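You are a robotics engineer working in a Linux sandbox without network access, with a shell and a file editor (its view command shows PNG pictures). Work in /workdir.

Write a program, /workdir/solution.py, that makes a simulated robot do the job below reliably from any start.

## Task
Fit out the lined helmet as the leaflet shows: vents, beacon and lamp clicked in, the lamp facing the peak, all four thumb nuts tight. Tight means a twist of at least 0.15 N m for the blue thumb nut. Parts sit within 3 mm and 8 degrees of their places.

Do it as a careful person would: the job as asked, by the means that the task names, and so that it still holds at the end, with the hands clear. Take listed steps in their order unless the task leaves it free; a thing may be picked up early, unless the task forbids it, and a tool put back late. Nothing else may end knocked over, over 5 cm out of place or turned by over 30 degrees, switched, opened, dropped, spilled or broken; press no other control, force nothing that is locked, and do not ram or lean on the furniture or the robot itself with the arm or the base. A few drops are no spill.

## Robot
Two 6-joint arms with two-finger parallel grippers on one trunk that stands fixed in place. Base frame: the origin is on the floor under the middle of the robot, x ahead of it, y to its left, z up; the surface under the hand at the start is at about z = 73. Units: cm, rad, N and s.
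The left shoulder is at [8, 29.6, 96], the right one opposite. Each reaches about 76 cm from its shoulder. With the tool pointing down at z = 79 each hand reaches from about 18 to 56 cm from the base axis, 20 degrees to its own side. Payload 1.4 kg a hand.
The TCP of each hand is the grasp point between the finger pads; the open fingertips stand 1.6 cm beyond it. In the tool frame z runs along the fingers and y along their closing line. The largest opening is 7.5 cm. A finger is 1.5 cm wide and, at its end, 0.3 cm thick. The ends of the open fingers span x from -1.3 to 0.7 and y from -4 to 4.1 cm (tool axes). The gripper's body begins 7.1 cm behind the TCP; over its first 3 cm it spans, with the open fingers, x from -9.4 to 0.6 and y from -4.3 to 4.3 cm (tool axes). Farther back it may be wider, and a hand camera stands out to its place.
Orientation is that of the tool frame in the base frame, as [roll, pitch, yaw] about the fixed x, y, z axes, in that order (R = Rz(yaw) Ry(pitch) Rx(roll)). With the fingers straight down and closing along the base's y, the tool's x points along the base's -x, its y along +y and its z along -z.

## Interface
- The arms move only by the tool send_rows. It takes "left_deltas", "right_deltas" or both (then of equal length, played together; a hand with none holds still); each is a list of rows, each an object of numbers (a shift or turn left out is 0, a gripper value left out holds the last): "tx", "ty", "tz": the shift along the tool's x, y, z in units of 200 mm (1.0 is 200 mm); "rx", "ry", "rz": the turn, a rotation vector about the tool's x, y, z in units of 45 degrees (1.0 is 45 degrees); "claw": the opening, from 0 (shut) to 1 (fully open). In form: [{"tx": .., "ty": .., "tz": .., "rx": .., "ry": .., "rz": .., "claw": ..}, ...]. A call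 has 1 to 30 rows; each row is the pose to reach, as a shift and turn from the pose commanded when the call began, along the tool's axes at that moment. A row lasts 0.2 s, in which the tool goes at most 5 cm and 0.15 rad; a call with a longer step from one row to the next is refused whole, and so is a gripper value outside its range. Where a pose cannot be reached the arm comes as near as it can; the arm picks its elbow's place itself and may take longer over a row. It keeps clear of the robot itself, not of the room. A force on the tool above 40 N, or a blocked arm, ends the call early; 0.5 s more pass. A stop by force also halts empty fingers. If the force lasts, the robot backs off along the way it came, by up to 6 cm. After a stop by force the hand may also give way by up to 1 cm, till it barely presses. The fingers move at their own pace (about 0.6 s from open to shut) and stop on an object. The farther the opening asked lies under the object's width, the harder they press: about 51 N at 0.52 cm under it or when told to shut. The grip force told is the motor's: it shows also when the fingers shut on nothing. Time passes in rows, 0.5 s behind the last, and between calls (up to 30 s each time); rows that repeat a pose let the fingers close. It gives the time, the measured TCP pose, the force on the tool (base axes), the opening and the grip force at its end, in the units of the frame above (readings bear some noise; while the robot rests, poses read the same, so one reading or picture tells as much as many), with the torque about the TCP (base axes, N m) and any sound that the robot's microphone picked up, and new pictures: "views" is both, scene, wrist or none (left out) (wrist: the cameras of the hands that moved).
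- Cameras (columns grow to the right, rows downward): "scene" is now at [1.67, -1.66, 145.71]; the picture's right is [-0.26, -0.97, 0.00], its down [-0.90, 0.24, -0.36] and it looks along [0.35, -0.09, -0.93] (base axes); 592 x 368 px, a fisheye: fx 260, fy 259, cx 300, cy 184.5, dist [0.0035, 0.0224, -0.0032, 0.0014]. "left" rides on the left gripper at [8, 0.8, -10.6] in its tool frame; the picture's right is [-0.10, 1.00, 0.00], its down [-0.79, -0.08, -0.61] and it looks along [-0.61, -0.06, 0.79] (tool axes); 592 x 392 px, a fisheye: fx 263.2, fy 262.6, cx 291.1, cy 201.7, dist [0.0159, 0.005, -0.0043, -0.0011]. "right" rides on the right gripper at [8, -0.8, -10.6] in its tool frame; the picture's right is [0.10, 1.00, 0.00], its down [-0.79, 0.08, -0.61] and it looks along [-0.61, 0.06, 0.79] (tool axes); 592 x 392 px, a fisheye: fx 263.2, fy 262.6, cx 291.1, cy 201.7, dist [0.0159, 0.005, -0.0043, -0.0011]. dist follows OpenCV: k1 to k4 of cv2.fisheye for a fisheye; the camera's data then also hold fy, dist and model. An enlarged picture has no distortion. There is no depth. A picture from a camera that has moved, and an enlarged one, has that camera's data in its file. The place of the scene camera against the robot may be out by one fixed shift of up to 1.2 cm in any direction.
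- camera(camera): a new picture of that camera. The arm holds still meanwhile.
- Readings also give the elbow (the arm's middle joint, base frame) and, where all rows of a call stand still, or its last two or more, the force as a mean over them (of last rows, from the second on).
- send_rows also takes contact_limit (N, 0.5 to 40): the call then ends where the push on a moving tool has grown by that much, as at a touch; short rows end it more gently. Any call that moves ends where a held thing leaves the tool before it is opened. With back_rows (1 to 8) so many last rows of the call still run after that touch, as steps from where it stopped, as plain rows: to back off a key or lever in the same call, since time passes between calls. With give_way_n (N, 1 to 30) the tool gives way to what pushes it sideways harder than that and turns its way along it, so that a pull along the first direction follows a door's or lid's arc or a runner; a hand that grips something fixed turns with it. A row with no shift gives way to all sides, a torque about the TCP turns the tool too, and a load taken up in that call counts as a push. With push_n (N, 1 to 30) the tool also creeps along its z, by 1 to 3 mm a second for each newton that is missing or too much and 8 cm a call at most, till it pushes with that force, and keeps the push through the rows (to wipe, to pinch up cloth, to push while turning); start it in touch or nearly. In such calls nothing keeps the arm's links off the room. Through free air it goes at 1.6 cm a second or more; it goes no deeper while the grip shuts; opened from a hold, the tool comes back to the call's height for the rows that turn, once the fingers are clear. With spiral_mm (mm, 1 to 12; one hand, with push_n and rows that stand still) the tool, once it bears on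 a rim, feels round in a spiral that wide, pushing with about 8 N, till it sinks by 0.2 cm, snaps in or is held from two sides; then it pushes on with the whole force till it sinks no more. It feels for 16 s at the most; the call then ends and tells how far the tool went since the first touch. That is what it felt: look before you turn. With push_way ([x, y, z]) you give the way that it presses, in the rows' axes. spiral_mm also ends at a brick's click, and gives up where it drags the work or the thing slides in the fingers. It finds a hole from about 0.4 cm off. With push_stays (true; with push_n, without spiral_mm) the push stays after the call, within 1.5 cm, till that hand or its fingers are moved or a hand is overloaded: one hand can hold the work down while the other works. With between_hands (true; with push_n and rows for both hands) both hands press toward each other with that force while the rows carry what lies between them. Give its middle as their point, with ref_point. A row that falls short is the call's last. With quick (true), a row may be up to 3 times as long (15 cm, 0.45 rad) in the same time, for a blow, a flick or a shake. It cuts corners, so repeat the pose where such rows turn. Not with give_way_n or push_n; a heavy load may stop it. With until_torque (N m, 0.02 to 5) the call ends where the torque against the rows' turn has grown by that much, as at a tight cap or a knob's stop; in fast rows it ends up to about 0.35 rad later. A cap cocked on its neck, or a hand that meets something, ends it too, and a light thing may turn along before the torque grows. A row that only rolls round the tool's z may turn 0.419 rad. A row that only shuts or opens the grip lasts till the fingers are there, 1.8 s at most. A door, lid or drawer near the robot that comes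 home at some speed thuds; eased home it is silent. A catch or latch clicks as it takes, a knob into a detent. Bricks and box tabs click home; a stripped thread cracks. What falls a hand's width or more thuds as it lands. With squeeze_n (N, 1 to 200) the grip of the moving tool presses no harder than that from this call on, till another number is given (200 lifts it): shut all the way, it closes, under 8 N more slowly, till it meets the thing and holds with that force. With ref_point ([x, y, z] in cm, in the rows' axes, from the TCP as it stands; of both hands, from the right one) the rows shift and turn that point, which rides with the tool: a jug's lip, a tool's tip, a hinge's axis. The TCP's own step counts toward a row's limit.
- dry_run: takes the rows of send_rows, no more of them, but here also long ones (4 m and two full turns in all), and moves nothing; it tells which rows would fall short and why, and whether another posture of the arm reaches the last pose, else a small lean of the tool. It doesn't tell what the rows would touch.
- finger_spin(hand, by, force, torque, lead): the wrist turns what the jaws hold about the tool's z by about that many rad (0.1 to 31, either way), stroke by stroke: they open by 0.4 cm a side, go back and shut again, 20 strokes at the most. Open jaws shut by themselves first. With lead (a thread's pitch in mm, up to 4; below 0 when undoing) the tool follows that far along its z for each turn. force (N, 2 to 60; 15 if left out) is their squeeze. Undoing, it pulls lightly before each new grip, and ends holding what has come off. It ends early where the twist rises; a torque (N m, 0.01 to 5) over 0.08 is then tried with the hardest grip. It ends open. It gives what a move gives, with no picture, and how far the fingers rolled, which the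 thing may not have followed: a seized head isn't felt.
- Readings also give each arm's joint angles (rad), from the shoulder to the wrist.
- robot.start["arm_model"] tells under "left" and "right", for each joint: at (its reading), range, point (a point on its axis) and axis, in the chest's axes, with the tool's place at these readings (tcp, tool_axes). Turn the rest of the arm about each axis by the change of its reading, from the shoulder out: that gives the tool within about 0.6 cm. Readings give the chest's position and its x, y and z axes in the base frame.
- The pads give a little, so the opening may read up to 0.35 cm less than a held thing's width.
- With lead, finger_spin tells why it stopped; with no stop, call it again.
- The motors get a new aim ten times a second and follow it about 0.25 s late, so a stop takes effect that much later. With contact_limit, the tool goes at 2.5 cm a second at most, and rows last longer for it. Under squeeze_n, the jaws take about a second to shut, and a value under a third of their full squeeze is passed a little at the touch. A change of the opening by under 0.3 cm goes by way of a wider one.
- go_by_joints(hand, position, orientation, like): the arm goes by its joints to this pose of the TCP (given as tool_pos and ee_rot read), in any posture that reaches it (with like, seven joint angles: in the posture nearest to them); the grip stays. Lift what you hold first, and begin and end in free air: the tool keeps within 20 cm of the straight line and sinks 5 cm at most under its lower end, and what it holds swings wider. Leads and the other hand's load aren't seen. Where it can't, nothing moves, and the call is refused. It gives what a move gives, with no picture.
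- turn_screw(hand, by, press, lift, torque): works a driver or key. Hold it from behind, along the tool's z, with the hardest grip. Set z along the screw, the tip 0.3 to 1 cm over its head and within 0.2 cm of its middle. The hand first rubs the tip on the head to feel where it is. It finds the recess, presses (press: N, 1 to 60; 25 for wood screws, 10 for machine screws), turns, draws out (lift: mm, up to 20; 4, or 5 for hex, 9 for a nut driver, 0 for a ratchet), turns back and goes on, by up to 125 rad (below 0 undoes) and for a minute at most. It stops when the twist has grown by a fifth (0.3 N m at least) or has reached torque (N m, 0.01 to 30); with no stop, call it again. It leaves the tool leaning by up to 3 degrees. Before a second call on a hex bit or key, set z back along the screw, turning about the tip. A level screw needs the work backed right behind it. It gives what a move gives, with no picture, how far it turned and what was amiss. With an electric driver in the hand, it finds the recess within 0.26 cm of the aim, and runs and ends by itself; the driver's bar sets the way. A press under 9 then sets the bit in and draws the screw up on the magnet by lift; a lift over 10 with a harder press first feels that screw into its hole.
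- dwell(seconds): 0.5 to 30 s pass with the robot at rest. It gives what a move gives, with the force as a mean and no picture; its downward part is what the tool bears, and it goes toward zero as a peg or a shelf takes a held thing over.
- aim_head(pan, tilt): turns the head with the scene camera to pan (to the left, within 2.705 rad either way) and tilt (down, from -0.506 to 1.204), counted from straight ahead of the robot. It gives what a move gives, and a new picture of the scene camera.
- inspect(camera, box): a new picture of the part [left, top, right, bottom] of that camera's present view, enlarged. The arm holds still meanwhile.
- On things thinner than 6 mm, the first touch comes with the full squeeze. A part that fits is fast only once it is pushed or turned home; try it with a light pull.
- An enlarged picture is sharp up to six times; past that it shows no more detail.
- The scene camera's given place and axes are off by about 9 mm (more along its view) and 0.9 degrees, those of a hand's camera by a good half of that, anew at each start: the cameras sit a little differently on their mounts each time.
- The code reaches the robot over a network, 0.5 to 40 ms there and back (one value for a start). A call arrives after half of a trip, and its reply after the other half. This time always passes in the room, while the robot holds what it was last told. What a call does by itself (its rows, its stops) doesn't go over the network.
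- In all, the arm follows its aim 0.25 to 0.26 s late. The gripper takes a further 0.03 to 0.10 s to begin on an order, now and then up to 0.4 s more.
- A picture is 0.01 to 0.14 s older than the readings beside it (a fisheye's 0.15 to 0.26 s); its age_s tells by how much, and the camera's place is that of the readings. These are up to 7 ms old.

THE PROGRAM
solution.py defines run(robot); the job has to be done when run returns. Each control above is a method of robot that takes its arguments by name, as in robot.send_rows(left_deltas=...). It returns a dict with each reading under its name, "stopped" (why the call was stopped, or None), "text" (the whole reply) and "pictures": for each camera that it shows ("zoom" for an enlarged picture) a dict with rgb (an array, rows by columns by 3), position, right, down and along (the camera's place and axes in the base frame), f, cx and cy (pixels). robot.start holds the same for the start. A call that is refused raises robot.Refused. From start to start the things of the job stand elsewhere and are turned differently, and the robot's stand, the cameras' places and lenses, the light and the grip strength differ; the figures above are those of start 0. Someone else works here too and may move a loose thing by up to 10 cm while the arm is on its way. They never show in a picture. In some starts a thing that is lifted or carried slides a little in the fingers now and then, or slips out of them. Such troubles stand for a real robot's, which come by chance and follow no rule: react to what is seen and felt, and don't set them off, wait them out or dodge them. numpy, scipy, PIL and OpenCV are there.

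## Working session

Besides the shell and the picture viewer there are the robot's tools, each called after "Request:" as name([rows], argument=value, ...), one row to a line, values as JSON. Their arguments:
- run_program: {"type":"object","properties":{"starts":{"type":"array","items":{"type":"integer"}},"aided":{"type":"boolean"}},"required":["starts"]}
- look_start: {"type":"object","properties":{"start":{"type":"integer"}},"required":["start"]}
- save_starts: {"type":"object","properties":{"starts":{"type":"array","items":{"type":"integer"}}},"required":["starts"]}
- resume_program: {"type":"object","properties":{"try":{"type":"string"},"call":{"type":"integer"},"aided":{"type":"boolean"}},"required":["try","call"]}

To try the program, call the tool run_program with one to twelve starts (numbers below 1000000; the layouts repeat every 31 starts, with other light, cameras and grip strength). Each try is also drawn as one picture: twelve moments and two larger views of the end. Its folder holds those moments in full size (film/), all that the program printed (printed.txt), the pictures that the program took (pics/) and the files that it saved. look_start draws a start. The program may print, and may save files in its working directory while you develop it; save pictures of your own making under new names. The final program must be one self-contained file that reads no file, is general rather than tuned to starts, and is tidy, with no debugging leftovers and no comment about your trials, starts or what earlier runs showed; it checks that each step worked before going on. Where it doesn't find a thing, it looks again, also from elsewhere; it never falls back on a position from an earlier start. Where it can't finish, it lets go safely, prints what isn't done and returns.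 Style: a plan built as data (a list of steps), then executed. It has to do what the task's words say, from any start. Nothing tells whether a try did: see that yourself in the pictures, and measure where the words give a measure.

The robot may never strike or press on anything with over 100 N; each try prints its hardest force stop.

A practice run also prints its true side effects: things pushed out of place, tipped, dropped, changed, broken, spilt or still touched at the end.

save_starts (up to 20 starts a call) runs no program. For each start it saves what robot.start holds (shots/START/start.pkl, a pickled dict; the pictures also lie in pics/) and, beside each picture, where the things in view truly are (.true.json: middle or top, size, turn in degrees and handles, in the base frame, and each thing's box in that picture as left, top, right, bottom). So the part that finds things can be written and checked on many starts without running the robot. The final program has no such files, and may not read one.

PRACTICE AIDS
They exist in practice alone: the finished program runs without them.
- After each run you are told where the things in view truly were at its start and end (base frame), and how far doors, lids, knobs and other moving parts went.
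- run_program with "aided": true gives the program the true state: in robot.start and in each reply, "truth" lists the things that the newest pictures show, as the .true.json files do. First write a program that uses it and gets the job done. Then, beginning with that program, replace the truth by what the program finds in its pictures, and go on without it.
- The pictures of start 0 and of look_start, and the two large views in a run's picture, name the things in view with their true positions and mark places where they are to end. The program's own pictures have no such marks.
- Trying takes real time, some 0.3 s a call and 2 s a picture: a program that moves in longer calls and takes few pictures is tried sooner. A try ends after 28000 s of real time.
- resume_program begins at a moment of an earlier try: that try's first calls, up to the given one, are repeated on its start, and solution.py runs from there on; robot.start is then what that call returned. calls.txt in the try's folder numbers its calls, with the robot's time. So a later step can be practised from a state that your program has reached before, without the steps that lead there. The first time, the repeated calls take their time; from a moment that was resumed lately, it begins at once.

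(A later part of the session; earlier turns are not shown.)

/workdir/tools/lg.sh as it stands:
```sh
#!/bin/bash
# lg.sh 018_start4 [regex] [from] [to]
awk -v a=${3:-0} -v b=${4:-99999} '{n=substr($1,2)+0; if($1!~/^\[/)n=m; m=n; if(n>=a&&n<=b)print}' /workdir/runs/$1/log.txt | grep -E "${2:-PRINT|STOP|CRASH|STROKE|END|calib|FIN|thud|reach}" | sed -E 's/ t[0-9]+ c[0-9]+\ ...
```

```bash
cd /workdir && cat src/g_*.py src/h_*.py
```

```text
# ---------------------------------------------------------------------------- choosing grasps

TIP_CORNERS = np.array([(x, 0, FINGER[0][0]) for x in FINGER[0][1:3]])
SNUG, AMPLE = 0.6, 1.8
REGRASP_COST = 3
STROKE_STEP = 7.5


@dataclass(eq=False)
class Seat:
    """A part's place on the helmet, and how far the part goes down from where it first can touch."""
    frame: np.ndarray
    depth: float


@dataclass
class Transfer:
    """One pick and place: the tool's pose in the part, and the part's pose on its seat or on the bench."""
    thing: Thing
    arm: Arm
    grasp: np.ndarray
    width: float
    target: np.ndarray
    to_seat: bool
    cost: float


@cache
def grasps(kind):
    """The tool's poses in a part, by grasp and spin, with the grips that they use."""
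    found = {}
    for number, grip in enumerate(kind.grips):
        ahead = -X if grip.closing is Z else -Z
        for side, pitch in product((1, -1), range(0, 360, 5)):
            closing = side * grip.closing
            turn = np.c_[np.cross(closing, ahead), closing, ahead] @ about(Y, pitch)
            place, tips = np.array(grip.centre, float), (TIP_CORNERS - PAD) @ turn[2]
            if turn[2, 2] < -0.3:
                place[2] = max(place[2], grip.band[0] - tips.min())
            elif turn[2, 2] > 0.3:
                place[2] = min(place[2], grip.band[1] - tips.max())
            tool = pose(place, turn) @ pose(-PAD)
            points, radii = hand_balls(grip.width + SNUG)
            if clearances(kind.shape, carry(tool, points), radii, 1).min() > 0.1:
                found.setdefault((number, *(turn[2] if kind.is_round else turn).round(3).ravel()), (tool, grip))
    tools, grips = zip(*found.values())
    return pose(turn=kind.spins) @ np.array(tools)[:, None], grips


def way_back(tool):
    """The way by which the hand comes to the bench and leaves it."""
    return unit(Z - tool[..., :3, 2])


def awkwardness(arm, tools, widths, retreat, obstacles=None):
    """How near poses of the tool come to the arm's limits and to obstacles; infinite where it fails."""
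    q, slack = arm.solve(np.array([tools, shifted(tools, retreat)]))
    slack = slack.min(0)
    cost = np.where(slack > 0.06, 2 * ramp(slack, 0.35, 0.06) ** 2 + 0.5 * angle(tools[:, :3, 2], -Z) ** 2, np.inf)
    if obstacles is not None:
        for angles, spare, least in ((q[0], SNUG, 0.1), (q.mean(0), SNUG, 0.1), (q[1], SNUG, 0.1), (q[0], AMPLE, -9)):
            open_ = np.flatnonzero(np.isfinite(cost))
            room = arm.room(angles[open_], widths[open_] + spare, obstacles, 0.5, caution=3) if len(open_) else 0
            cost[open_] += np.where(room > least, 0.5 * ramp(room, 0.5, -0.2), np.inf)
    return cost


def sockets_in_view(arm, tools, widths):
    """How many of the helmet's sockets the hand's camera sees past the fingers."""
    eye = arm.mount[:3, 3]
    sights = carry(inv(tools), [(x, y, SOCKET_HEIGHT) for x, y, _ in SOCKETS]) - eye
    _, y, z = np.moveaxis(eye + sights * (0.6 - eye[0]) / np.minimum(sights[..., :1], -0.1), -1, 0)
    return ((z > 3) | (z > -5) & (np.abs(y) > widths[:, None] / 2 + 1.5 - 0.45 * z)).sum(1)


def grasp_costs(arm, kind, frames, obstacles=None, seat=None):
    """The cost of each grasp and spin of a part, at poses that differ only in place and heading."""
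    tools, grips = grasps(kind)
    widths = np.array([grip.width for grip in grips])
    down = tools[..., :3, :3].swapaxes(-1, -2) @ -frames[0, 2, :3]
    usable = (down[..., 2] > 0.5) & (np.abs(down[..., 1]) < (0.7 if obstacles else 0.3))
    grasp, spin = np.nonzero(usable & np.array([[grip.fits or seat is None] for grip in grips]))
    placed = (frames[:, None] @ tools[grasp, spin]).reshape(-1, 4, 4)
    retreat = 4 * way_back(placed) if seat is None else (seat.depth + 1.2) * Z
    cost = awkwardness(arm, placed, np.tile(widths[grasp], len(frames)), retreat, obstacles)
    cost += 4 * placed[:, 2, 1] ** 2 + np.tile(np.array([grip.cost for grip in grips])[grasp], len(frames))
    if seat is not None:
        rise = np.arcsin(unit(carry(placed, arm.mount[:3, 3]) - frames[0, :3, 3])[:, 2])
        cost += 3 * ramp(rise, 40 * DEG, 8 * DEG) ** 2 + np.where(rise > 8 * DEG, 0, np.inf)
        cost += 1.5 * ramp(sockets_in_view(arm, placed, widths[grasp]), 4, 0) ** 2
    costs = np.full((len(frames), *usable.shape), np.inf)
    costs[:, grasp, spin] = cost.reshape(len(frames), -1)
    return costs


def free_places(bench, thing):
    """Points on the board where a part can be set down to be taken anew."""
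    others = [solid for other in bench.loose if other is not thing for solid in other.shape]
    margin = min(thing.kind.radius + 1, 5)
    points = np.array(list(product(np.linspace(BOARD_X[0] + margin, BOARD_X[1] - margin, 10),
                                   np.linspace(BOARD_Y[0] + margin, BOARD_Y[1] - margin, 30), [BOARD_TOP])))
    room = clearances(others + PEGS + SURFACES[2:] + HELMET[:1], points + 0.7 * Z, thing.kind.radius, 3)
    places = []
    for number in np.argsort(norm(points, axis=1) / 100 - room):
        if room[number] > 1.2 and all(norm(points[number] - place) > 8 for place in places):
            places.append(points[number])
    return places


def plan_transfer(bench, thing, seat):
    """The first transfer of the cheapest chain that brings a part to its seat; its cost is infinite if none does."""
    kind, arms = thing.kind, bench.arms
    tools, grips = grasps(kind)
    obstacles = [bench.obstacles(arm, but=thing, parked=True) for arm in arms]

    def checked(frame, seat=None):
        costs = np.vstack([grasp_costs(arm, kind, frame[None], around, seat)[0] for arm, around in zip(arms, obstacles)])
        return costs.min(1), costs.argmin(1)

    def transfer(column, frame, spins, to_seat, cost):
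        arm, grasp = divmod(column, len(grips))
        tool = tools[grasp, take_spins[column]]
        target = frame @ tools[grasp, spins[column]] @ inv(tool)
        return Transfer(thing, arms[arm], tool, grips[grasp].width, target, to_seat, cost)

    (take, take_spins), (fits, fit_spins) = checked(thing.frame), checked(bench.helmet @ seat.frame, seat)
    best = transfer((take + fits).argmin(), seat.frame, fit_spins, True, (take + fits).min())
    if best.cost > take.min() + REGRASP_COST + fits.min():
        places = free_places(bench, thing)
        groups = [np.array([kind.lying(turn, place) for turn in kind.headings(rest, 30) for place in places])
                  for rest in kind.rests]
        frames, spins = np.concatenate(groups), {}
        table = np.block([[grasp_costs(arm, kind, group).min(2) for arm in arms] for group in groups]) + 0.6
        for _ in range(120):
            onward = fits
            for _ in range(3):
                by_way_of = table + REGRASP_COST + (table + onward).min(1, keepdims=True)
                onward = np.minimum(onward, by_way_of.min(0))
            number, column = np.unravel_index((take + by_way_of).argmin(), table.shape)
            cost = take[column] + by_way_of[number, column]
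            if cost >= best.cost:
                break
            if number in spins:
                return transfer(column, frames[number], spins[number], False, cost)
            table[number], spins[number] = checked(frames[number])
    return best


def choose_transfer(bench, kind, seat):
    """The transfer of whichever loose part of a kind is handiest, or None."""
    best = None
    for thing in bench.lying_about(kind):
        transfer = plan_transfer(bench, thing, seat)
        if transfer.cost < (best.cost if best else np.inf):
            best = transfer
    return best


def plan_stroke(bench, nut, seat):
    """The arm that best turns a nut on its stud, and the tool's poses in the nut through one clockwise stroke."""
    tools, choices = grasps(NUT)[0], []
    for arm in bench.arms:
        costs = grasp_costs(arm, NUT, bench.helmet @ seat.frame[None], bench.obstacles(arm, but=nut, parked=True), seat)[0]
        for count in range(2, 10):
            windows = np.arange(len(ROUND))[:, None] - np.arange(count)
            total = costs[:, windows].mean(2) + 0.3 * costs[:, windows].max(2) + 8 / (count - 1)
            grasp, first = np.unravel_index(total.argmin(), total.shape)
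            choices.append((total.min(), arm, pose(turn=about(Z, np.arange(2 * count - 1) * -STROKE_STEP)) @ tools[grasp, first]))
    cost, arm, stroke = min(choices, key=lambda choice: choice[0])
    if not np.isfinite(cost):
        raise Trouble("no hand can turn the thumb nut")
    return arm, stroke


# ---------------------------------------------------------------------------- handling parts

def refit(thing, picture, spread, blockers, axes=np.eye(3), start=None):
    """Fits a part near its known pose. The spread holds for its middle."""
    middle = pose(thing.kind.middle)
    fit = fit_edges(moved(thing.kind.shape, inv(middle)), thing.frame @ middle, [picture], spread, axes, blockers,
                    start=None if start is None else start @ middle)
    return Fit(fit.frame @ inv(middle), fit.support, fit.edges)


def settled(thing, frame):
    """A part's newly found pose, spun like its old one and laid flat where it nearly lies so."""
    kind = thing.kind
    turn = kind.like(frame[:3, :3], thing.frame[:3, :3])
    if norm(rotvec(kind.topple(turn))) < 5 * DEG:
        turn = kind.topple(turn) @ turn
    return pose(carry(frame, kind.middle), turn) @ pose(-kind.middle)


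def widest(arm, tool, width, obstacles, most=AMPLE):
    """The widest opening that leaves the fingers room at a pose."""
    openings = width + np.linspace(most, SNUG, 7)
    room = arm.room(np.tile(arm.solve(tool)[0], (7, 1)), openings, obstacles, 0.4)
    return openings[np.argmax(room >= np.minimum(room[-1], 0.4) - 0.03)]


def approach(bench, transfer, seat):
    """Brings a hand over a part and looks at it. Plans anew as long as it lies otherwise than thought."""
    thing = transfer.thing
    for _ in range(4):
        arm, tool = transfer.arm, thing.frame @ transfer.grasp
        bench.park(but=arm)
        arm.go(shifted(tool, 4 * way_back(tool)), bench.obstacles(arm), transfer.width + AMPLE)
        picture = arm.look(ball(thing.middle, thing.kind.radius + 1.5))
        blockers = bench.tall_things() + fingers(arm.tool, arm.opening)
        fit = locate(thing.kind, [view for view in (thing.picture, picture) if view], thing.middle, 1.5, blockers)
        if fit.support < 0.45:
            bench.loose.remove(thing)
            raise Trouble(f"the {thing.kind.name} is not where it was seen")
        frame = grounded(thing.kind, settled(thing, fit.frame), picture.eye)
        change, thing.frame = step_between(thing.frame, frame), frame
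        if norm(change[:3]) < 0.8 and norm(change[3:]) < 8 * DEG and arm.solve(frame @ transfer.grasp)[1] > 0.04:
            return transfer
        thing.picture = picture
        transfer = plan_transfer(bench, thing, seat)
        if np.isinf(transfer.cost):
            break
    raise Trouble(f"no grasp found for the {thing.kind.name}")


def pick(bench, transfer):
    arm, thing, kind = transfer.arm, transfer.thing, transfer.thing.kind
    bench.loose.remove(thing)
    tool = thing.frame @ transfer.grasp
    opening = widest(arm, tool, transfer.width, bench.obstacles(arm))
    arm.glide(shifted(tool, 1.8 * way_back(tool)), opening=opening)
    for stage in range(4):
        picture = arm.look(ball(thing.middle, kind.radius + 0.5))
        fit = refit(thing, picture, (0.3, 0.3, 0.1, 0.03, 0.03, 0.05), fingers(arm.tool, arm.opening) + SURFACES[1:])
        if fit.support < 0.4:
            raise Trouble(f"the {kind.name} has moved")
        frame = settled(thing, fit.frame)
        tool, thing.frame = frame @ transfer.grasp, grounded(kind, frame, picture.eye)
        gap = carry(tool, PAD) - carry(arm.tool, PAD)
        if stage == 0:
            arm.glide(shifted(tool, 0.05 * Z), pace=0.4)
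        elif norm(gap) > 0.17 and stage < 3:
            arm.inch(carry(arm.tool, PAD), gap, [1, 3, 4])
        else:
            break
    arm.grip(0, squeeze=12)
    arm.grip(0)
    if abs(arm.opening + 0.15 - transfer.width) > 0.4:
        arm.grip(opening)
        raise Trouble(f"the fingers missed the {kind.name}")
    arm.load, arm.taken_at = Thing(kind, shifted(inv(transfer.grasp), gap @ arm.tool[:3, :3] * (1, 0, 1))), tool
    arm.back_off(4 * way_back(tool))
    check_load(arm)


def let_go(bench, arm, way):
    arm.glide(arm.tool)
    arm.load = None
    arm.grip(arm.opening + 0.45)
    arm.grip(widest(arm, arm.tool, arm.opening - 0.3, bench.obstacles(arm)) + 0.1)
    arm.back_off(way)


def set_down(bench, arm, tool):
    """Puts the held part on the bench, with the tool as near to a pose as the bench lets it."""
    lowest = np.r_[carry(arm.load.frame, arm.load.kind.points), hand_balls(arm.opening)[0]]
    tool = shifted(tool, -Z * clearances(SURFACES, carry(tool, lowest), 0).min())
    arm.go(shifted(tool, 3.5 * way_back(tool)), bench.obstacles(arm))
    arm.glide(shifted(tool, 0.6 * Z))
    arm.glide(shifted(tool, -0.1 * Z), pace=0.2)
    thing = Thing(arm.load.kind, tool @ arm.load.frame)
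    let_go(bench, arm, 4 * way_back(tool))
    bench.loose.append(thing)


def check_load(arm):
    """Looks how the part sits in the fingers now. A part that is gone is no longer the arm's load."""
    kind, tool = arm.load.kind, arm.tool
    thing, blockers = Thing(kind, tool @ arm.load.frame), fingers(tool, arm.opening)
    picture = arm.look(ball(thing.middle, kind.radius + 0.5))
    fit = refit(thing, picture, (0.12, 0.05, 0.12, 0.01, 0.04, 0.01), blockers, tool[:3, :3])
    if fit.support < 0.75:
        patch = Patch(picture, kind, thing.middle, 1.5, blockers)
        turn = max(about(tool[:3, 1], range(-60, 61, 6)) @ thing.frame[:3, :3], key=lambda turn: patch.match(turn)[0])
        start = pose(picture.eye + patch.range * patch.match(turn)[1] - turn @ kind.middle, turn)
        slid = refit(thing, picture, (1, 0.05, 1, 0.02, 0.4, 0.02), blockers, tool[:3, :3], start)
        fit = slid if slid.support > fit.support + 0.05 else fit
    if fit.support < 0.35 or arm.opening < 0.5:
        arm.load = None
        raise Trouble(f"the {kind.name} slipped out of the fingers")
    arm.load.frame = inv(tool) @ fit.frame
```

```bash
cd /workdir && cat src/i_*.py src/j_*.py; cat dev/dbg.py
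```

```text
# ---------------------------------------------------------------------------- fitting parts

THREAD_LENGTH = 0.47
TIGHT, IDLE_TWIST = 0.15, 0.04


def sight_helmet(bench, arm, focus, blockers=()):
    """Where the hand's camera finds the helmet, and the picture, which also shows a point of it."""
    picture = arm.look(carry(bench.helmet, np.r_[ball(focus, 2), CROWN + circle(8) * (6.5, 5, 0)]))
    blockers = [*blockers, *fingers(arm.tool, arm.opening), *(moved(arm.load.shape, arm.tool) if arm.load else [])]
    spread = np.array([0.15, 0.15, 0.1, 0.003, 0.003, 0.008])
    fit = fit_helmet([picture], bench.helmet, bench.fitted, spread, blockers)
    if fit.edges < 25:
        return bench.helmet, picture
    for shift in 0.35 * circle(7) @ picture.frame[:3, :3].T:
        if fit.support < 0.72:
            other = fit_helmet([picture], shifted(bench.helmet, shift), bench.fitted, 2 * spread, blockers)
            fit = other if other.support > fit.support + 0.08 else fit
    if fit.support < 0.4:
        raise Trouble("the helmet is not made out from the hand")
    if fit.support > 0.6 and fit.edges > 200:
        bench.helmet = levelled(fit.frame)
    return fit.frame, picture


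def offset(bench, arm, target):
    """From the held part to its place on the helmet, as the hand's camera sees it."""
    helmet, _ = sight_helmet(bench, arm, target[:3, 3])
    return (helmet @ target - arm.tool @ arm.load.frame)[:3, 3]


def line_up(bench, arm, target, depth):
    """Brings the held part just over its seat, then lowers it into the mouth with the shoulder alone."""
    arm.glide(shifted(bench.helmet @ target, (depth + 0.45) * Z) @ inv(arm.load.frame), pace=0.4)
    for tolerance in (0.05, 0.06, 0.07, 0.08, 0.09, 0.1, 0.12, np.inf):
        gap = offset(bench, arm, target) + depth * Z
        place = carry(arm.tool, arm.load.frame[:3, 3])
        rise = arm.levers(place)[1] / arm.levers(place)[1, 2]
        aside = gap - rise * gap[2]
        if gap[2] > -0.06 and tolerance < 1:
            arm.inch(place, rise * (gap[2] + 0.35), [1])
        elif norm(aside) > tolerance:
            arm.inch(place, aside, [1, 3, 4])
        else:
            break
    arm.inch(place, rise * (gap[2] - 0.35), [1])


def lower_in(bench, arm, target, depth, height):
    """Feeds the held part into its seat till it stands no higher than so far over it. Gives the way that is left."""
    for aside in (np.zeros(3), np.zeros(3), *0.15 * circle(5)):
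        check_load(arm)
        line_up(bench, arm, shifted(target, aside), depth)
        gap, stirs = offset(bench, arm, target), 0
        while stirs < 3:
            arm.glide(shifted(arm.tool, np.maximum(gap, (-9, -9, -0.6))), pace=0.2, press=1)
            before, gap = gap, offset(bench, arm, target)
            if gap[2] > -height and norm(gap[:2]) < 0.25:
                return gap
            if gap[2] < before[2] + 0.2:
                stirs += 1
                loop = circle(8) * (0.1 + 0.08 * stirs) + gap * (1, 1, 0)
                arm.follow(shifted(arm.tool, loop), press=1.5)
        arm.back_off((gap[2] + depth + 1) * Z)
    raise Trouble(f"the {arm.load.kind.name} does not go into its seat")


def leave_fitted(bench, arm, target):
    """Lets go of a part on the helmet."""
    thing = Thing(arm.load.kind, target)
    let_go(bench, arm, 2.5 * Z)
    bench.fitted.append(thing)
    return thing


def measure(bench, arm, thing, spread):
    """The pose of a fitted part on the helmet, and the helmet's pose, as the hand's camera sees them."""
    bench.fitted.remove(thing)
    try:
        helmet, picture = sight_helmet(bench, arm, thing.middle, [thing.hull.moved(bench.helmet)])
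    finally:
        bench.fitted.append(thing)
    fit = refit(Thing(thing.kind, helmet @ thing.frame), picture, spread,
                fingers(arm.tool, arm.opening) + moved(bench.tall_things(but=thing), helmet @ inv(bench.helmet)))
    if fit.support < 0.35:
        raise Trouble(f"the {thing.kind.name} is not seen in its place")
    return inv(helmet) @ fit.frame, helmet


def click_in(bench, arm, target, seat):
    """Presses a vent, the beacon or the lamp home. If it does not click, the fingers take it higher up."""
    arm.heard = ""
    gap = lower_in(bench, arm, target, seat.depth, seat.depth - 0.05)
    for forces in ((9, 13), (10, 14, 17), (12, 16, 20)):
        home = shifted(arm.tool, gap)
        for force in forces:
            if "snap" not in arm.heard:
                arm.glide(home, pace=0.2, press=force)
        arm.glide(shifted(home, (arm.tool - home)[:3, 3]))
        if "snap" in arm.heard:
            break
        arm.grip(arm.opening + 0.7)
        arm.glide(shifted(arm.tool, 0.25 * Z))
        arm.load.frame = shifted(arm.load.frame, -0.25 * arm.tool[2, :3])
        arm.grip(0)
        check_load(arm)
        gap = offset(bench, arm, target)
    else:
        arm.glide(shifted(arm.tool, 0.6 * Z), pace=0.2)
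        if offset(bench, arm, target)[2] < -0.12:
            raise Trouble(f"the {arm.load.kind.name} did not click in")
    leave_fitted(bench, arm, target)


def put_on_studs(bench, arm, target, seat):
    """Lays the rail or the peak over its two studs."""
    gap = lower_in(bench, arm, target, seat.depth, 0.5)
    arm.glide(shifted(arm.tool, gap), pace=0.2, press=1)
    leave_fitted(bench, arm, target)


def start_nut(bench, arm, target, seat):
    """Sets a thumb nut on its stud."""
    lower_in(bench, arm, target, seat.depth, (THREAD_LENGTH + seat.depth) / 2)
    leave_fitted(bench, arm, shifted(seat.frame, THREAD_LENGTH * Z))


def tighten(bench, seat):
    """Runs a thumb nut down stroke by stroke, till it twists back clearly harder than is asked for."""
    nut = bench.fitted_at(seat)
    arm, stroke = plan_stroke(bench, nut, seat)
    bench.park(but=arm)
    tools, last = bench.helmet @ seat.frame @ stroke, len(stroke) - 1
    opening = min(widest(arm, tool, 2.2, bench.obstacles(arm, but=nut), 1.4) for tool in tools)
    arm.go(shifted(tools[0], (seat.depth + 1.2) * Z), bench.obstacles(arm), opening)
    for _ in range(16):
        seen, helmet = measure(bench, arm, nut, (0.03, 0.03, 0.2, 0.03, 0.03, 0.03))
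        height = seen[2, 3] - seat.frame[2, 3]
        nut.frame = shifted(seat.frame, np.clip(height, 0, THREAD_LENGTH) * Z)
        tools = helmet @ pose(seen[:3, 3]) @ stroke
        arm.glide(tools[0], pace=0.4)
        for _ in range(round(np.clip(7 * height, 0.7, 1.5) * 360 / (last * STROKE_STEP))):
            arm.grip(0)
            at, twist, press = 0, 0, 2 * (height > THREAD_LENGTH - 0.07)
            while at < last and twist < 2 * TIGHT:
                onward = min(at + (last if height > 0.22 else 4 if twist < 0.7 * TIGHT else 1), last)
                arm.follow(tools[at + 1:onward + 1], press=press)
                at, twist = onward, arm.twist() - IDLE_TWIST
            if twist >= 2 * TIGHT and height <= 0.22:
                let_go(bench, arm, 2.5 * Z)
                return
            if press:
                arm.glide(arm.tool)
            arm.grip(opening)
            arm.follow(tools[at - 1::-1])
            if twist > 3 * TIGHT:
                break
    raise Trouble("the thumb nut does not get tight")


# ---------------------------------------------------------------------------- the job

def install(bench, kind, seat, finish):
    """Fetches a part, setting it down and taking it anew as often as needed, and puts it in its seat."""
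    if bench.fitted_at(seat):
        return
    for _ in range(8):
        transfer = choose_transfer(bench, kind, seat)
        if transfer is None:
            if not bench.missing(kind):
                raise Trouble(f"no hand can take the {kind.name}")
            search(bench, kind)
            continue
        transfer = approach(bench, transfer, seat)
        arm = transfer.arm
        pick(bench, transfer)
        if transfer.to_seat:
            over = shifted(bench.helmet @ transfer.target, (seat.depth + 1.1) * Z)
            arm.go(over @ inv(arm.load.frame), bench.obstacles(arm))
            finish(bench, arm, transfer.target, seat)
            return
        set_down(bench, arm, transfer.target @ inv(arm.load.frame))
    raise Trouble(f"the {kind.name} could not be brought into a grasp that fits")


@dataclass
class Step:
    title: str
    skill: object
    details: tuple


def fitting(title, kind, place, depth, finish):
    return Step(title, install, (kind, Seat(pose(place, about(Z, 0 if kind.is_round else -90)), depth), finish))


def screwing(title, place):
    seat = Seat(pose(place), 0.9)
    return Step(f"set on the {title}", install, (NUT, seat, start_nut)), Step(f"tighten the {title}", tighten, (seat,))


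PLAN = [
    Step("find the helmet and the parts", look_round, ()),
    Step("learn where the left hand truly is", calibrate, ("left",)),
    Step("learn where the right hand truly is", calibrate, ("right",)),
    fitting("click in the far front vent", VENT, (5.2, -2.8, 14.24), 0.78, click_in),
    fitting("click in the far rear vent", VENT, (5.2, 3.2, 14.24), 0.78, click_in),
    fitting("click in the near front vent", VENT, (-5.2, -2.8, 14.24), 0.78, click_in),
    fitting("click in the near rear vent", VENT, (-5.2, 3.2, 14.24), 0.78, click_in),
    fitting("click in the beacon", BEACON, (0, 9.4, 14.24), 0.78, click_in),
    fitting("lay the rail on its studs", RAIL, (0, 0, 14.8), 1.8, put_on_studs),
    *screwing("rail's rear thumb nut", (0, 4.2, 15.7)),
    *screwing("rail's front thumb nut", (0, -4.2, 15.7)),
    fitting("lay the peak on its studs", PEAK, (0, -9, 13), 2.1, put_on_studs),
    *screwing("peak's far thumb nut", (3.8, -9, 14.2)),
    *screwing("peak's near thumb nut", (-3.8, -9, 14.2)),
    fitting("click in the lamp, facing the peak", LAMP, (0, 0, 15.78), 0.72, click_in),
]


def make_safe(bench):
    """Frees both hands, puts what they hold back on the bench and parks them."""
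    for arm in bench.arms:
        arm.rest()
        if arm.opening < 0.5:
            arm.load = None
        if not arm.load and arm.is_gripping:
            arm.grip(arm.opening + 1)
        if carry(arm.tool, PAD)[2] < 22:
            arm.back_off(3 * Z)
        arm.anchor()
        if arm.load:
            check_load(arm)
            set_down(bench, arm, arm.taken_at)
    bench.park()


def carry_out(bench, step, attempts=6):
    """Does a step, after each mishap from a fresh look. Tells whether it got done."""
    for attempt in range(attempts):
        try:
            if attempt:
                make_safe(bench)
                look_round(bench)
            step.skill(bench, *step.details)
            return True
        except (Trouble, bench.robot.Refused) as trouble:
            print(f"{step.title}: {trouble}")
    return False


def run(robot):
    bench = Bench(robot)
    for number, step in enumerate(PLAN):
        if not carry_out(bench, step):
            print("Not done: " + "; ".join(left.title for left in PLAN[number:]))
            break
    carry_out(bench, Step("clear the hands", make_safe, ()))
import time, pickle, traceback
cv2.setNumThreads(1)
np.set_printoptions(suppress=True,precision=2,linewidth=200,legacy='1.25')
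_LOG=open('log.txt','w'); _N=[0,0,0.]; _T0=time.process_time()
def log(*a): print(f'[{_N[1]} t{_N[2]:.0f} c{time.process_time()-_T0:.0f}]',*a,file=_LOG,flush=True)
class Spy:
    def __init__(s,r): s._r=r; s.start=r.start; s.Refused=r.Refused; s.last=r.start; s.truth=r.start.get('truth')
    def __getattr__(s,n):
        def f(**kw):
            x=getattr(s._r,n)(**kw); _N[1]+=1; _N[2]=x.get('t',_N[2]); s.last=x
            if x.get('truth'): s.truth=x['truth']
            if x.get('stopped'): log('STOP',x['stopped'])
            extra=[l for l in x['text'].split('\n') if any(w in l.lower() for w in ('sound','click','thud','leant','crack','heard','reach','slid','slip'))]
            if extra: log('TEXT',extra)
            return x
        return f
def overlay(p,shape,T,name,blockers=(),size=400):
    P,n,a,b=outline(moved(shape,T),p,blockers)
    if len(P)<3: im=cv2.resize(p.rgb,(size,size))
    else:
        u=p.project(P); c=(u.min(0)+u.max(0))/2; k=size/(np.ptp(u,axis=0).max()*1.3+30)
        im=cv2.warpAffine(p.rgb,np.c_[np.eye(2)*k,size/2-k*c],(size,size),flags=cv2.INTER_CUBIC)
        for x in (u-c)*k+size/2: cv2.circle(im,tuple(int(v) for v in (x*8).round()),7,(0,255,0),-1,cv2.LINE_AA,3)
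    cv2.putText(im,f'{_N[0]} {name}',(4,14),0,.5,(255,0,255),1); cv2.imwrite(f'o{_N[0]:03d}.jpg',im[:,:,::-1]); _N[0]+=1; return f'o{_N[0]-1}'
def wrap(name):
    def deco(g):
        if '.' in name: c,m=name.split('.'); c=globals()[c]; f=getattr(c,m); setattr(c,m,lambda *a,**k:g(f,*a,**k))
        else: f=globals()[name]; globals()[name]=lambda *a,**k:g(f,*a,**k)
    return deco
def desc(kind,T): return f"{kind.name} {carry(T,kind.middle)} tilt {angle(T[:3,2],Z)/DEG:.0f} yaw {np.arctan2(T[1,0],T[0,0])/DEG:.0f}"
def dd(s): return np.r_[s[:3],s[3:]/DEG]
@wrap('locate')
def _(f,kind,pictures,point,search,blockers):
    r=f(kind,pictures,point,search,blockers); log('locate',desc(kind,r.frame),f'sup {r.support:.2f} n{r.edges}',overlay(pictures[-1],kind.shape,r.frame,f'{kind.name} {r.support:.2f}',blockers)); return r
@wrap('seek_helmet')
def _(f,picture,guess,spread,blockers=()):
    r=f(picture,guess,spread,blockers); log('seek_helmet',dd(step_between(guess@pose(CROWN),r.frame@pose(CROWN))),f'sup {r.support:.2f} n{r.edges}',overlay(picture,HELMET,r.frame,f'helmet {r.support:.2f}',blockers)); return r
@wrap('least_squares')
def _(f,*a,**k):
    r=f(*a,**k); least_squares.last=r; return r
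@wrap('calibrate')
def _(f,bench,name):
    f(bench,name); arm=bench.arms[name=='right']; r=least_squares.last; v=r.fun[39:].reshape(-1,6)
    log('calib',arm.name,'mount',dd(r.x[:6]),'off',r.x[6:12]/DEG,'shift',r.x[12:15],'sag',r.x[15:]/DEG,'tips',np.abs(r.fun[21:39]).max().round(1),'rms mm',(v[:,:3].std()*.7).round(2),'deg',(v[:,3:].std()*.23).round(2))
@wrap('plan_transfer')
def _(f,bench,thing,seats):
    r=f(bench,thing,seats)
    if np.isinf(r.cost): log('PLAN none',desc(thing.kind,thing.frame)); return r
    T=thing.frame@r.grasp; U=r.target@r.grasp; pit=lambda T:np.arctan2(-T[2,0],-T[2,2])/DEG
    log('PLAN',desc(thing.kind,thing.frame),r.arm.name,f'w{r.width} cost {r.cost:.1f} pitch {pit(T):.0f}->{pit(U):.0f}','seat' if r.to_seat else 'REST',desc(thing.kind,r.target)); return r
@wrap('refit')
def _(f,thing,picture,spread,blockers,axes=np.eye(3),start=None):
    r=f(thing,picture,spread,blockers,axes,start); m=pose(thing.kind.middle); log(' refit',dd(np.kron(np.eye(2),axes.T)@step_between(thing.frame@m,r.frame@m)),f'sup {r.support:.2f} n{r.edges}',overlay(picture,thing.kind.shape,r.frame,f'refit {r.support:.2f}',blockers)); return r
@wrap('fit_helmet')
def _(f,pictures,guess,fitted,spread,blockers=(),**k):
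    r=f(pictures,guess,fitted,spread,blockers,**k)
    if spread[0]<2: log(' helmet',dd(step_between(guess@pose(CROWN),r.frame@pose(CROWN))),f'sup {r.support:.2f} n{r.edges}',overlay(pictures[0],HELMET+[s for t in fitted for s in t.shape],r.frame,f'helmet {r.support:.2f}',blockers))
    return r
@wrap('offset')
def _(f,b,a,t):
    r=f(b,a,t); log(' offset',r,'F',a.wrench[:3]); return r
@wrap('Arm.inch')
def _(f,arm,point,shift,joints):
    p=carry(inv(arm.tool),point); r=f(arm,point,shift,joints); log(' inch',np.array(shift),'got',carry(arm.tool,p)-point); return r
@wrap('Arm.grip')
def _(f,arm,*a,**k):
    r=f(arm,*a,**k)
    if not _TW: log(' grip',np.round(a,1),k,arm.opening)
_TW=[]
@wrap('Arm.twist')
def _(f,arm):
    r=f(arm)
    if _TW[-1][0]!=_N[1]: _TW.append((_N[1],r,arm.side,arm.joints,arm.aim,arm.wrench,arm.opening))
    return r
@wrap('measure')
def _(f,b,a,thing,spread):
    r=f(b,a,thing,spread); log('measure',thing.kind.name,r[0][:3,3],f'tilt {angle(r[0][:3,2],Z)/DEG:.0f}','tw',' '.join(f'{100*t[1]:.0f}' for t in _TW[measure.k:])); measure.k=len(_TW); return r
measure.k=0
@wrap('plan_stroke')
def _(f,*a):
    arm,S=f(*a); log('STROKE',arm.name,(len(S)-1)*7.5,'pitch',round(np.arctan2(-S[0,2,0],-S[0,2,2])/DEG)); return arm,S
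@wrap('tighten')
def _(f,*a):
    _TW.append((0,0)); measure.k=1
    try: f(*a)
    finally: log('END tw',' '.join(f'{100*t[1]:.0f}' for t in _TW[measure.k:])); pickle.dump(_TW[1:],open(f'tw{_N[1]}.pkl','wb')); _TW.clear()
@wrap('carry_out')
def _(f,bench,step,**k):
    n=[i for i,s in enumerate(PLAN) if s is step]; log('STEP',step.title)
    if n and n[0]>2: save((bench,n[0]))
    step.skill=globals()[step.skill.__name__]; return f(bench,step,**k)
_print=print
def print(*a,**k):
    if not k: log('PRINT',*a)
    _print(*a,**k)
RESUME=None
@wrap('run')
def _(f,robot):
    global Bench,PLAN
    robot=Spy(robot)
    try:
        if RESUME:
            b,n=restore(RESUME,robot)
            for step in PLAN[n:STOP]:
                if not carry_out(b,step): print('Not done',step.title); break
            carry_out(b,Step("clear the hands",make_safe,()))
        else: f(robot)
    except BaseException: log('CRASH',traceback.format_exc()); raise
    log('FIN')
_KINDS={k.name:k for k in (VENT,BEACON,NUT,LAMP,RAIL,PEAK)}
def save(obj,name=None):
    class P(pickle.Pickler):
        def persistent_id(s,o):
            if isinstance(o,Kind): return o.name
            if isinstance(o,Spy): return 'robot'
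            if isinstance(o,type) and globals().get(o.__name__) is o and o.__module__==Kind.__module__: return 'class '+o.__name__
    with open(name or f'ck{_N[1]}.pkl','wb') as f: P(f).dump((obj,_N))
def restore(path,robot):
    class U(pickle.Unpickler):
        def persistent_load(s,n): return robot if n=='robot' else globals()[n[6:]] if n.startswith('class ') else _KINDS[n]
    obj,n=U(open(path,'rb')).load(); _N[:]=n; return obj
```

```bash
cd /workdir && for s in 1 2 3 7 9; do echo "== $s"; W=130 tools/lg.sh 019_start$s 'PLAN|SEARCH|CRASH|PRINT'; done
```

```text
== 1
[112] PLAN vent [-17.32 24.9 2.16] tilt 1 yaw 3 right w2.6 cost 1.0 pitch 29->30 seat vent [5.2 -2.8 14.4] tilt 0 yaw 15
[112] PLAN vent [-3.54 38.16 1.] tilt 177 yaw 169 left w2.6 cost 5.5 pitch 48->-40 REST vent [-14.98 31.03 2.5] tilt 90 yaw -0
[112] PLAN vent [17.06 12.37 .97] tilt 179 yaw 169 left w2.6 cost 9.2 pitch 41->40 REST vent [-14.98 4.12 2.16] tilt 180 yaw -135
[112] PLAN none vent [16.48 7.57 1.31] tilt 82 yaw 14
[112] PLAN beacon [-3.54 32.07 2.8] tilt 41 yaw 171 left w2.8 cost .7 pitch 1->-40 seat beacon [0. 9.4 15.14] tilt 0 yaw -105
[112] PLAN nut [-20.14 -38.62 .76] tilt 0 yaw -46 right w2.2 cost .8 pitch 30->30 seat nut [0. 4.2 16.45] tilt 0 yaw -15
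[112] PLAN nut [-18.94 -28.44 .76] tilt 1 yaw -37 right w2.2 cost .9 pitch 25->25 seat nut [-0. 4.2 16.45] tilt 0 yaw -15
[112] PLAN nut [-14.02 -4.01 1.97] tilt 1 yaw 2 left w2.2 cost .6 pitch 26->25 seat nut [0. 4.2 16.45] tilt 0 yaw -45
[112] PLAN nut [-19.99 -4.08 1.] tilt 26 yaw 164 right w2.2 cost 1.0 pitch 8->30 seat nut [0. 4.2 16.45] tilt 0 yaw 30
[112] PLAN lamp [-3. 17.63 3.11] tilt 1 yaw 164 left w3.85 cost 1.4 pitch 35->35 seat lamp [0. -.2 16.88] tilt 0 yaw -90
[112] PLAN peak [6.9 -28.78 2.72] tilt 0 yaw -169 right w1.45 cost 3.1 pitch 40->40 seat peak [0. -12.7 14.47] tilt 0 yaw -90
[112] PLAN rail [-9.47 -47.71 .93] tilt 5 yaw -13 right w3.2 cost 1.3 pitch 35->40 seat rail [0. -0. 15.25] tilt 0 yaw 90
== 2
[98] PLAN none vent [16.9 3.9 .97] tilt 1 yaw 11
[98] PLAN vent [6.86 37.46 1.45] tilt 103 yaw -144 left w1.9 cost 5.2 pitch 31->-15 REST vent [-6.66 16.35 2.5] tilt 90 yaw -90
[98] PLAN vent [16.18 33.72 .99] tilt 178 yaw 178 left w2.6 cost 5.6 pitch 51->-40 REST vent [-14.98 33.48 2.5] tilt 90 yaw -0
[98] PLAN vent [17.39 22. .97] tilt 179 yaw 177 left w2.6 cost 8.6 pitch 34->35 REST vent [-14.98 -3.22 2.16] tilt 180 yaw 150
[98] PLAN beacon [-13.08 25.53 2.6] tilt 90 yaw -78 left w2.8 cost .9 pitch 35->-55 seat beacon [-0. 9.4 15.14] tilt 0 yaw -105
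[98] PLAN nut [-21.09 -31.68 .76] tilt 0 yaw -70 right w2.2 cost .3 pitch 20->20 seat nut [0. 4.2 16.45] tilt 0 yaw -120
[98] PLAN nut [-16.06 -10.68 1.96] tilt 1 yaw -35 right w2.2 cost .3 pitch 20->20 seat nut [0. 4.2 16.45] tilt 0 yaw -120
[98] PLAN nut [-15.86 -19.57 1.96] tilt 1 yaw -43 right w2.2 cost .3 pitch 20->20 seat nut [0. 4.2 16.45] tilt 0 yaw -105
[98] PLAN none nut [15.8 -7.83 1.28] tilt 127 yaw -28
[98] PLAN lamp [-15.85 12.13 3.13] tilt 2 yaw 8 right w3.85 cost .2 pitch 21->20 seat lamp [0. -.2 16.88] tilt 0 yaw -90
[98] PLAN peak [2.3 -33.05 2.71] tilt 0 yaw -178 right w1.45 cost 1.7 pitch 20->20 seat peak [0. -12.7 14.47] tilt 0 yaw -90
[98] PLAN rail [-9.88 -39.86 1.64] tilt 0 yaw 63 right w3.2 cost .5 pitch 25->25 seat rail [0. -0. 15.25] tilt 0 yaw -90
== 3
[106] PLAN vent [-13.4 26.68 2.16] tilt 1 yaw -2 left w2.6 cost 1.0 pitch 29->30 seat vent [5.2 -2.8 14.4] tilt 0 yaw -120
[106] PLAN vent [-21.2 3.62 1.41] tilt 147 yaw -172 left w2.6 cost 7.3 pitch -21->40 REST vent [-9.43 -25.24 2.5] tilt 90 yaw -0
[106] PLAN vent [-9.99 20.65 2.26] tilt 174 yaw -163 right w2.6 cost 6.9 pitch 51->-35 REST vent [-14.98 -32.58 2.5] tilt 90 yaw 3
[106] PLAN vent [15.16 31.23 1.01] tilt 176 yaw -165 left w2.6 cost 9.9 pitch 50->-40 REST vent [-14.98 33.48 2.5] tilt 90 yaw 30
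[106] PLAN beacon [-11.8 37.47 1.72] tilt 2 yaw -119 left w2.8 cost .3 pitch 16->15 seat beacon [-0. 9.4 15.15] tilt 0 yaw 180
[106] PLAN nut [-3.83 -41.23 1.08] tilt 88 yaw -148 right w2.2 cost 1.2 pitch 38->-50 seat nut [0. 4.2 16.45] tilt 0 yaw -30
[106] PLAN none nut [8.09 -50.56 -125.59] tilt 104 yaw 1
[106] PLAN none nut [-23.02 31.29 -4.17] tilt 90 yaw 1
[106] PLAN nut [-20.83 -33.22 1.1] tilt 83 yaw 135 right w2.2 cost 3.7 pitch -2->-37 REST nut [-12.39 -35.25 2.25] tilt 48 yaw 60
[106] PLAN lamp [-17.57 21.46 3.12] tilt 1 yaw -171 left w3.85 cost .3 pitch 24->25 seat lamp [-0. -.2 16.88] tilt 0 yaw -90
[106] PLAN peak [4.94 -28.18 2.73] tilt 1 yaw -90 right w1.45 cost .3 pitch -24->-25 seat peak [0. -12.7 14.47] tilt 0 yaw -90
[106] PLAN rail [-14.22 -15.04 1.91] tilt 3 yaw -85 left w3.2 cost .5 pitch 23->25 seat rail [-0. 0. 15.25] tilt 0 yaw -90
== 7
[122] SEARCH vent
[131] PLAN vent [-17.08 12.22 2.17] tilt 1 yaw 12 left w2.6 cost .6 pitch 24->25 seat vent [5.2 -2.8 14.4] tilt 0 yaw -75
[131] PLAN vent [-8.51 36.93 1.37] tilt 91 yaw -147 left w2.6 cost 4.6 pitch -16->21 REST vent [-6.66 16.35 2.34] tilt 54 yaw 60
[131] PLAN vent [15.6 30.59 1.52] tilt 126 yaw -94 left w2.6 cost 6.4 pitch -13->25 REST vent [-14.98 6.56 2.5] tilt 90 yaw -30
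[131] PLAN none vent [15.07 4.7 .96] tilt 0 yaw -2
[131] PLAN beacon [5.98 41.14 1.4] tilt 101 yaw 105 left w2.8 cost 4.6 pitch 31->-28 REST beacon [-14.73 -5.64 2.81] tilt 42 yaw 3
[131] PLAN nut [-7.87 -17.37 1.96] tilt 1 yaw -16 left w2.2 cost .3 pitch 16->15 seat nut [-0. 4.2 16.45] tilt 0 yaw 0
[131] PLAN nut [-7.18 -27.38 1.96] tilt 1 yaw 4 right w2.2 cost .8 pitch 31->30 seat nut [-0. 4.2 16.45] tilt 0 yaw 90
[131] PLAN nut [-15.88 -35.18 1.96] tilt 1 yaw 9 right w2.2 cost .8 pitch 31->30 seat nut [-0. 4.2 16.45] tilt 0 yaw 135
[131] PLAN nut [-18.47 -40.47 .76] tilt 1 yaw -61 right w2.2 cost .8 pitch 29->30 seat nut [-0. 4.2 16.45] tilt 0 yaw -75
[131] PLAN lamp [-12.76 27.1 3.12] tilt 2 yaw 10 left w3.4 cost .2 pitch 23->25 seat lamp [0. -.2 16.88] tilt 0 yaw -90
[131] PLAN peak [4.46 -24.8 2.72] tilt 0 yaw 162 right w1.45 cost 1.7 pitch 20->20 seat peak [0. -12.7 14.47] tilt 0 yaw -90
[131] PLAN rail [4.45 -45.81 .46] tilt 0 yaw 140 right w3.2 cost 1.1 pitch 30->30 seat rail [-0. 0. 15.25] tilt 0 yaw -90
== 9
[104] PLAN vent [-16.88 24.49 2.16] tilt 1 yaw -16 left w2.6 cost 1.2 pitch 29->30 seat vent [5.2 -2.8 14.4] tilt 0 yaw -105
[104] PLAN none vent [-7.28 20.61 2.71] tilt 127 yaw 154
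[104] PLAN vent [-8.11 35.76 2.52] tilt 157 yaw -125 left w2.6 cost 6.3 pitch -23->45 REST vent [-14.98 -22.8 2.5] tilt 90 yaw -0
[104] PLAN vent [14.48 21.59 1.13] tilt 53 yaw -7 left w2.6 cost 4.8 pitch 32->31 REST vent [-12.2 13.9 2.34] tilt 54 yaw 60
[104] PLAN none beacon [20.68 33.48 1.41] tilt 89 yaw 138
[104] PLAN nut [-6.48 -37.55 1.96] tilt 1 yaw -110 right w2.2 cost 1.7 pitch 41->40 seat nut [-0. 4.2 16.45] tilt 0 yaw -105
[104] PLAN nut [-19.5 -38.27 .75] tilt 0 yaw -55 right w2.2 cost 2.0 pitch 40->40 seat nut [-0. 4.2 16.45] tilt 0 yaw -60
[104] PLAN nut [-16.11 -42.36 .76] tilt 0 yaw -45 right w2.2 cost 1.7 pitch 40->40 seat nut [0. 4.2 16.45] tilt 0 yaw 60
[104] PLAN nut [-14.49 -11.99 1.97] tilt 2 yaw 49 left w2.2 cost .3 pitch 22->20 seat nut [0. 4.2 16.45] tilt 0 yaw 90
[104] PLAN lamp [-19.93 11.57 1.92] tilt 2 yaw -15 right w3.85 cost 1.7 pitch 41->40 seat lamp [0. -.2 16.88] tilt 0 yaw -90
[104] PLAN peak [2.41 -25.92 2.73] tilt 1 yaw -46 right w1.45 cost 3.5 pitch 6->5 REST peak [-1.39 -28.17 2.67] tilt 0 yaw -90
[104] PLAN rail [1.84 -40.37 1.61] tilt 15 yaw 33 right w3.2 cost 3.6 pitch 55->45 seat rail [0. -0. 15.25] tilt 0 yaw 90
```

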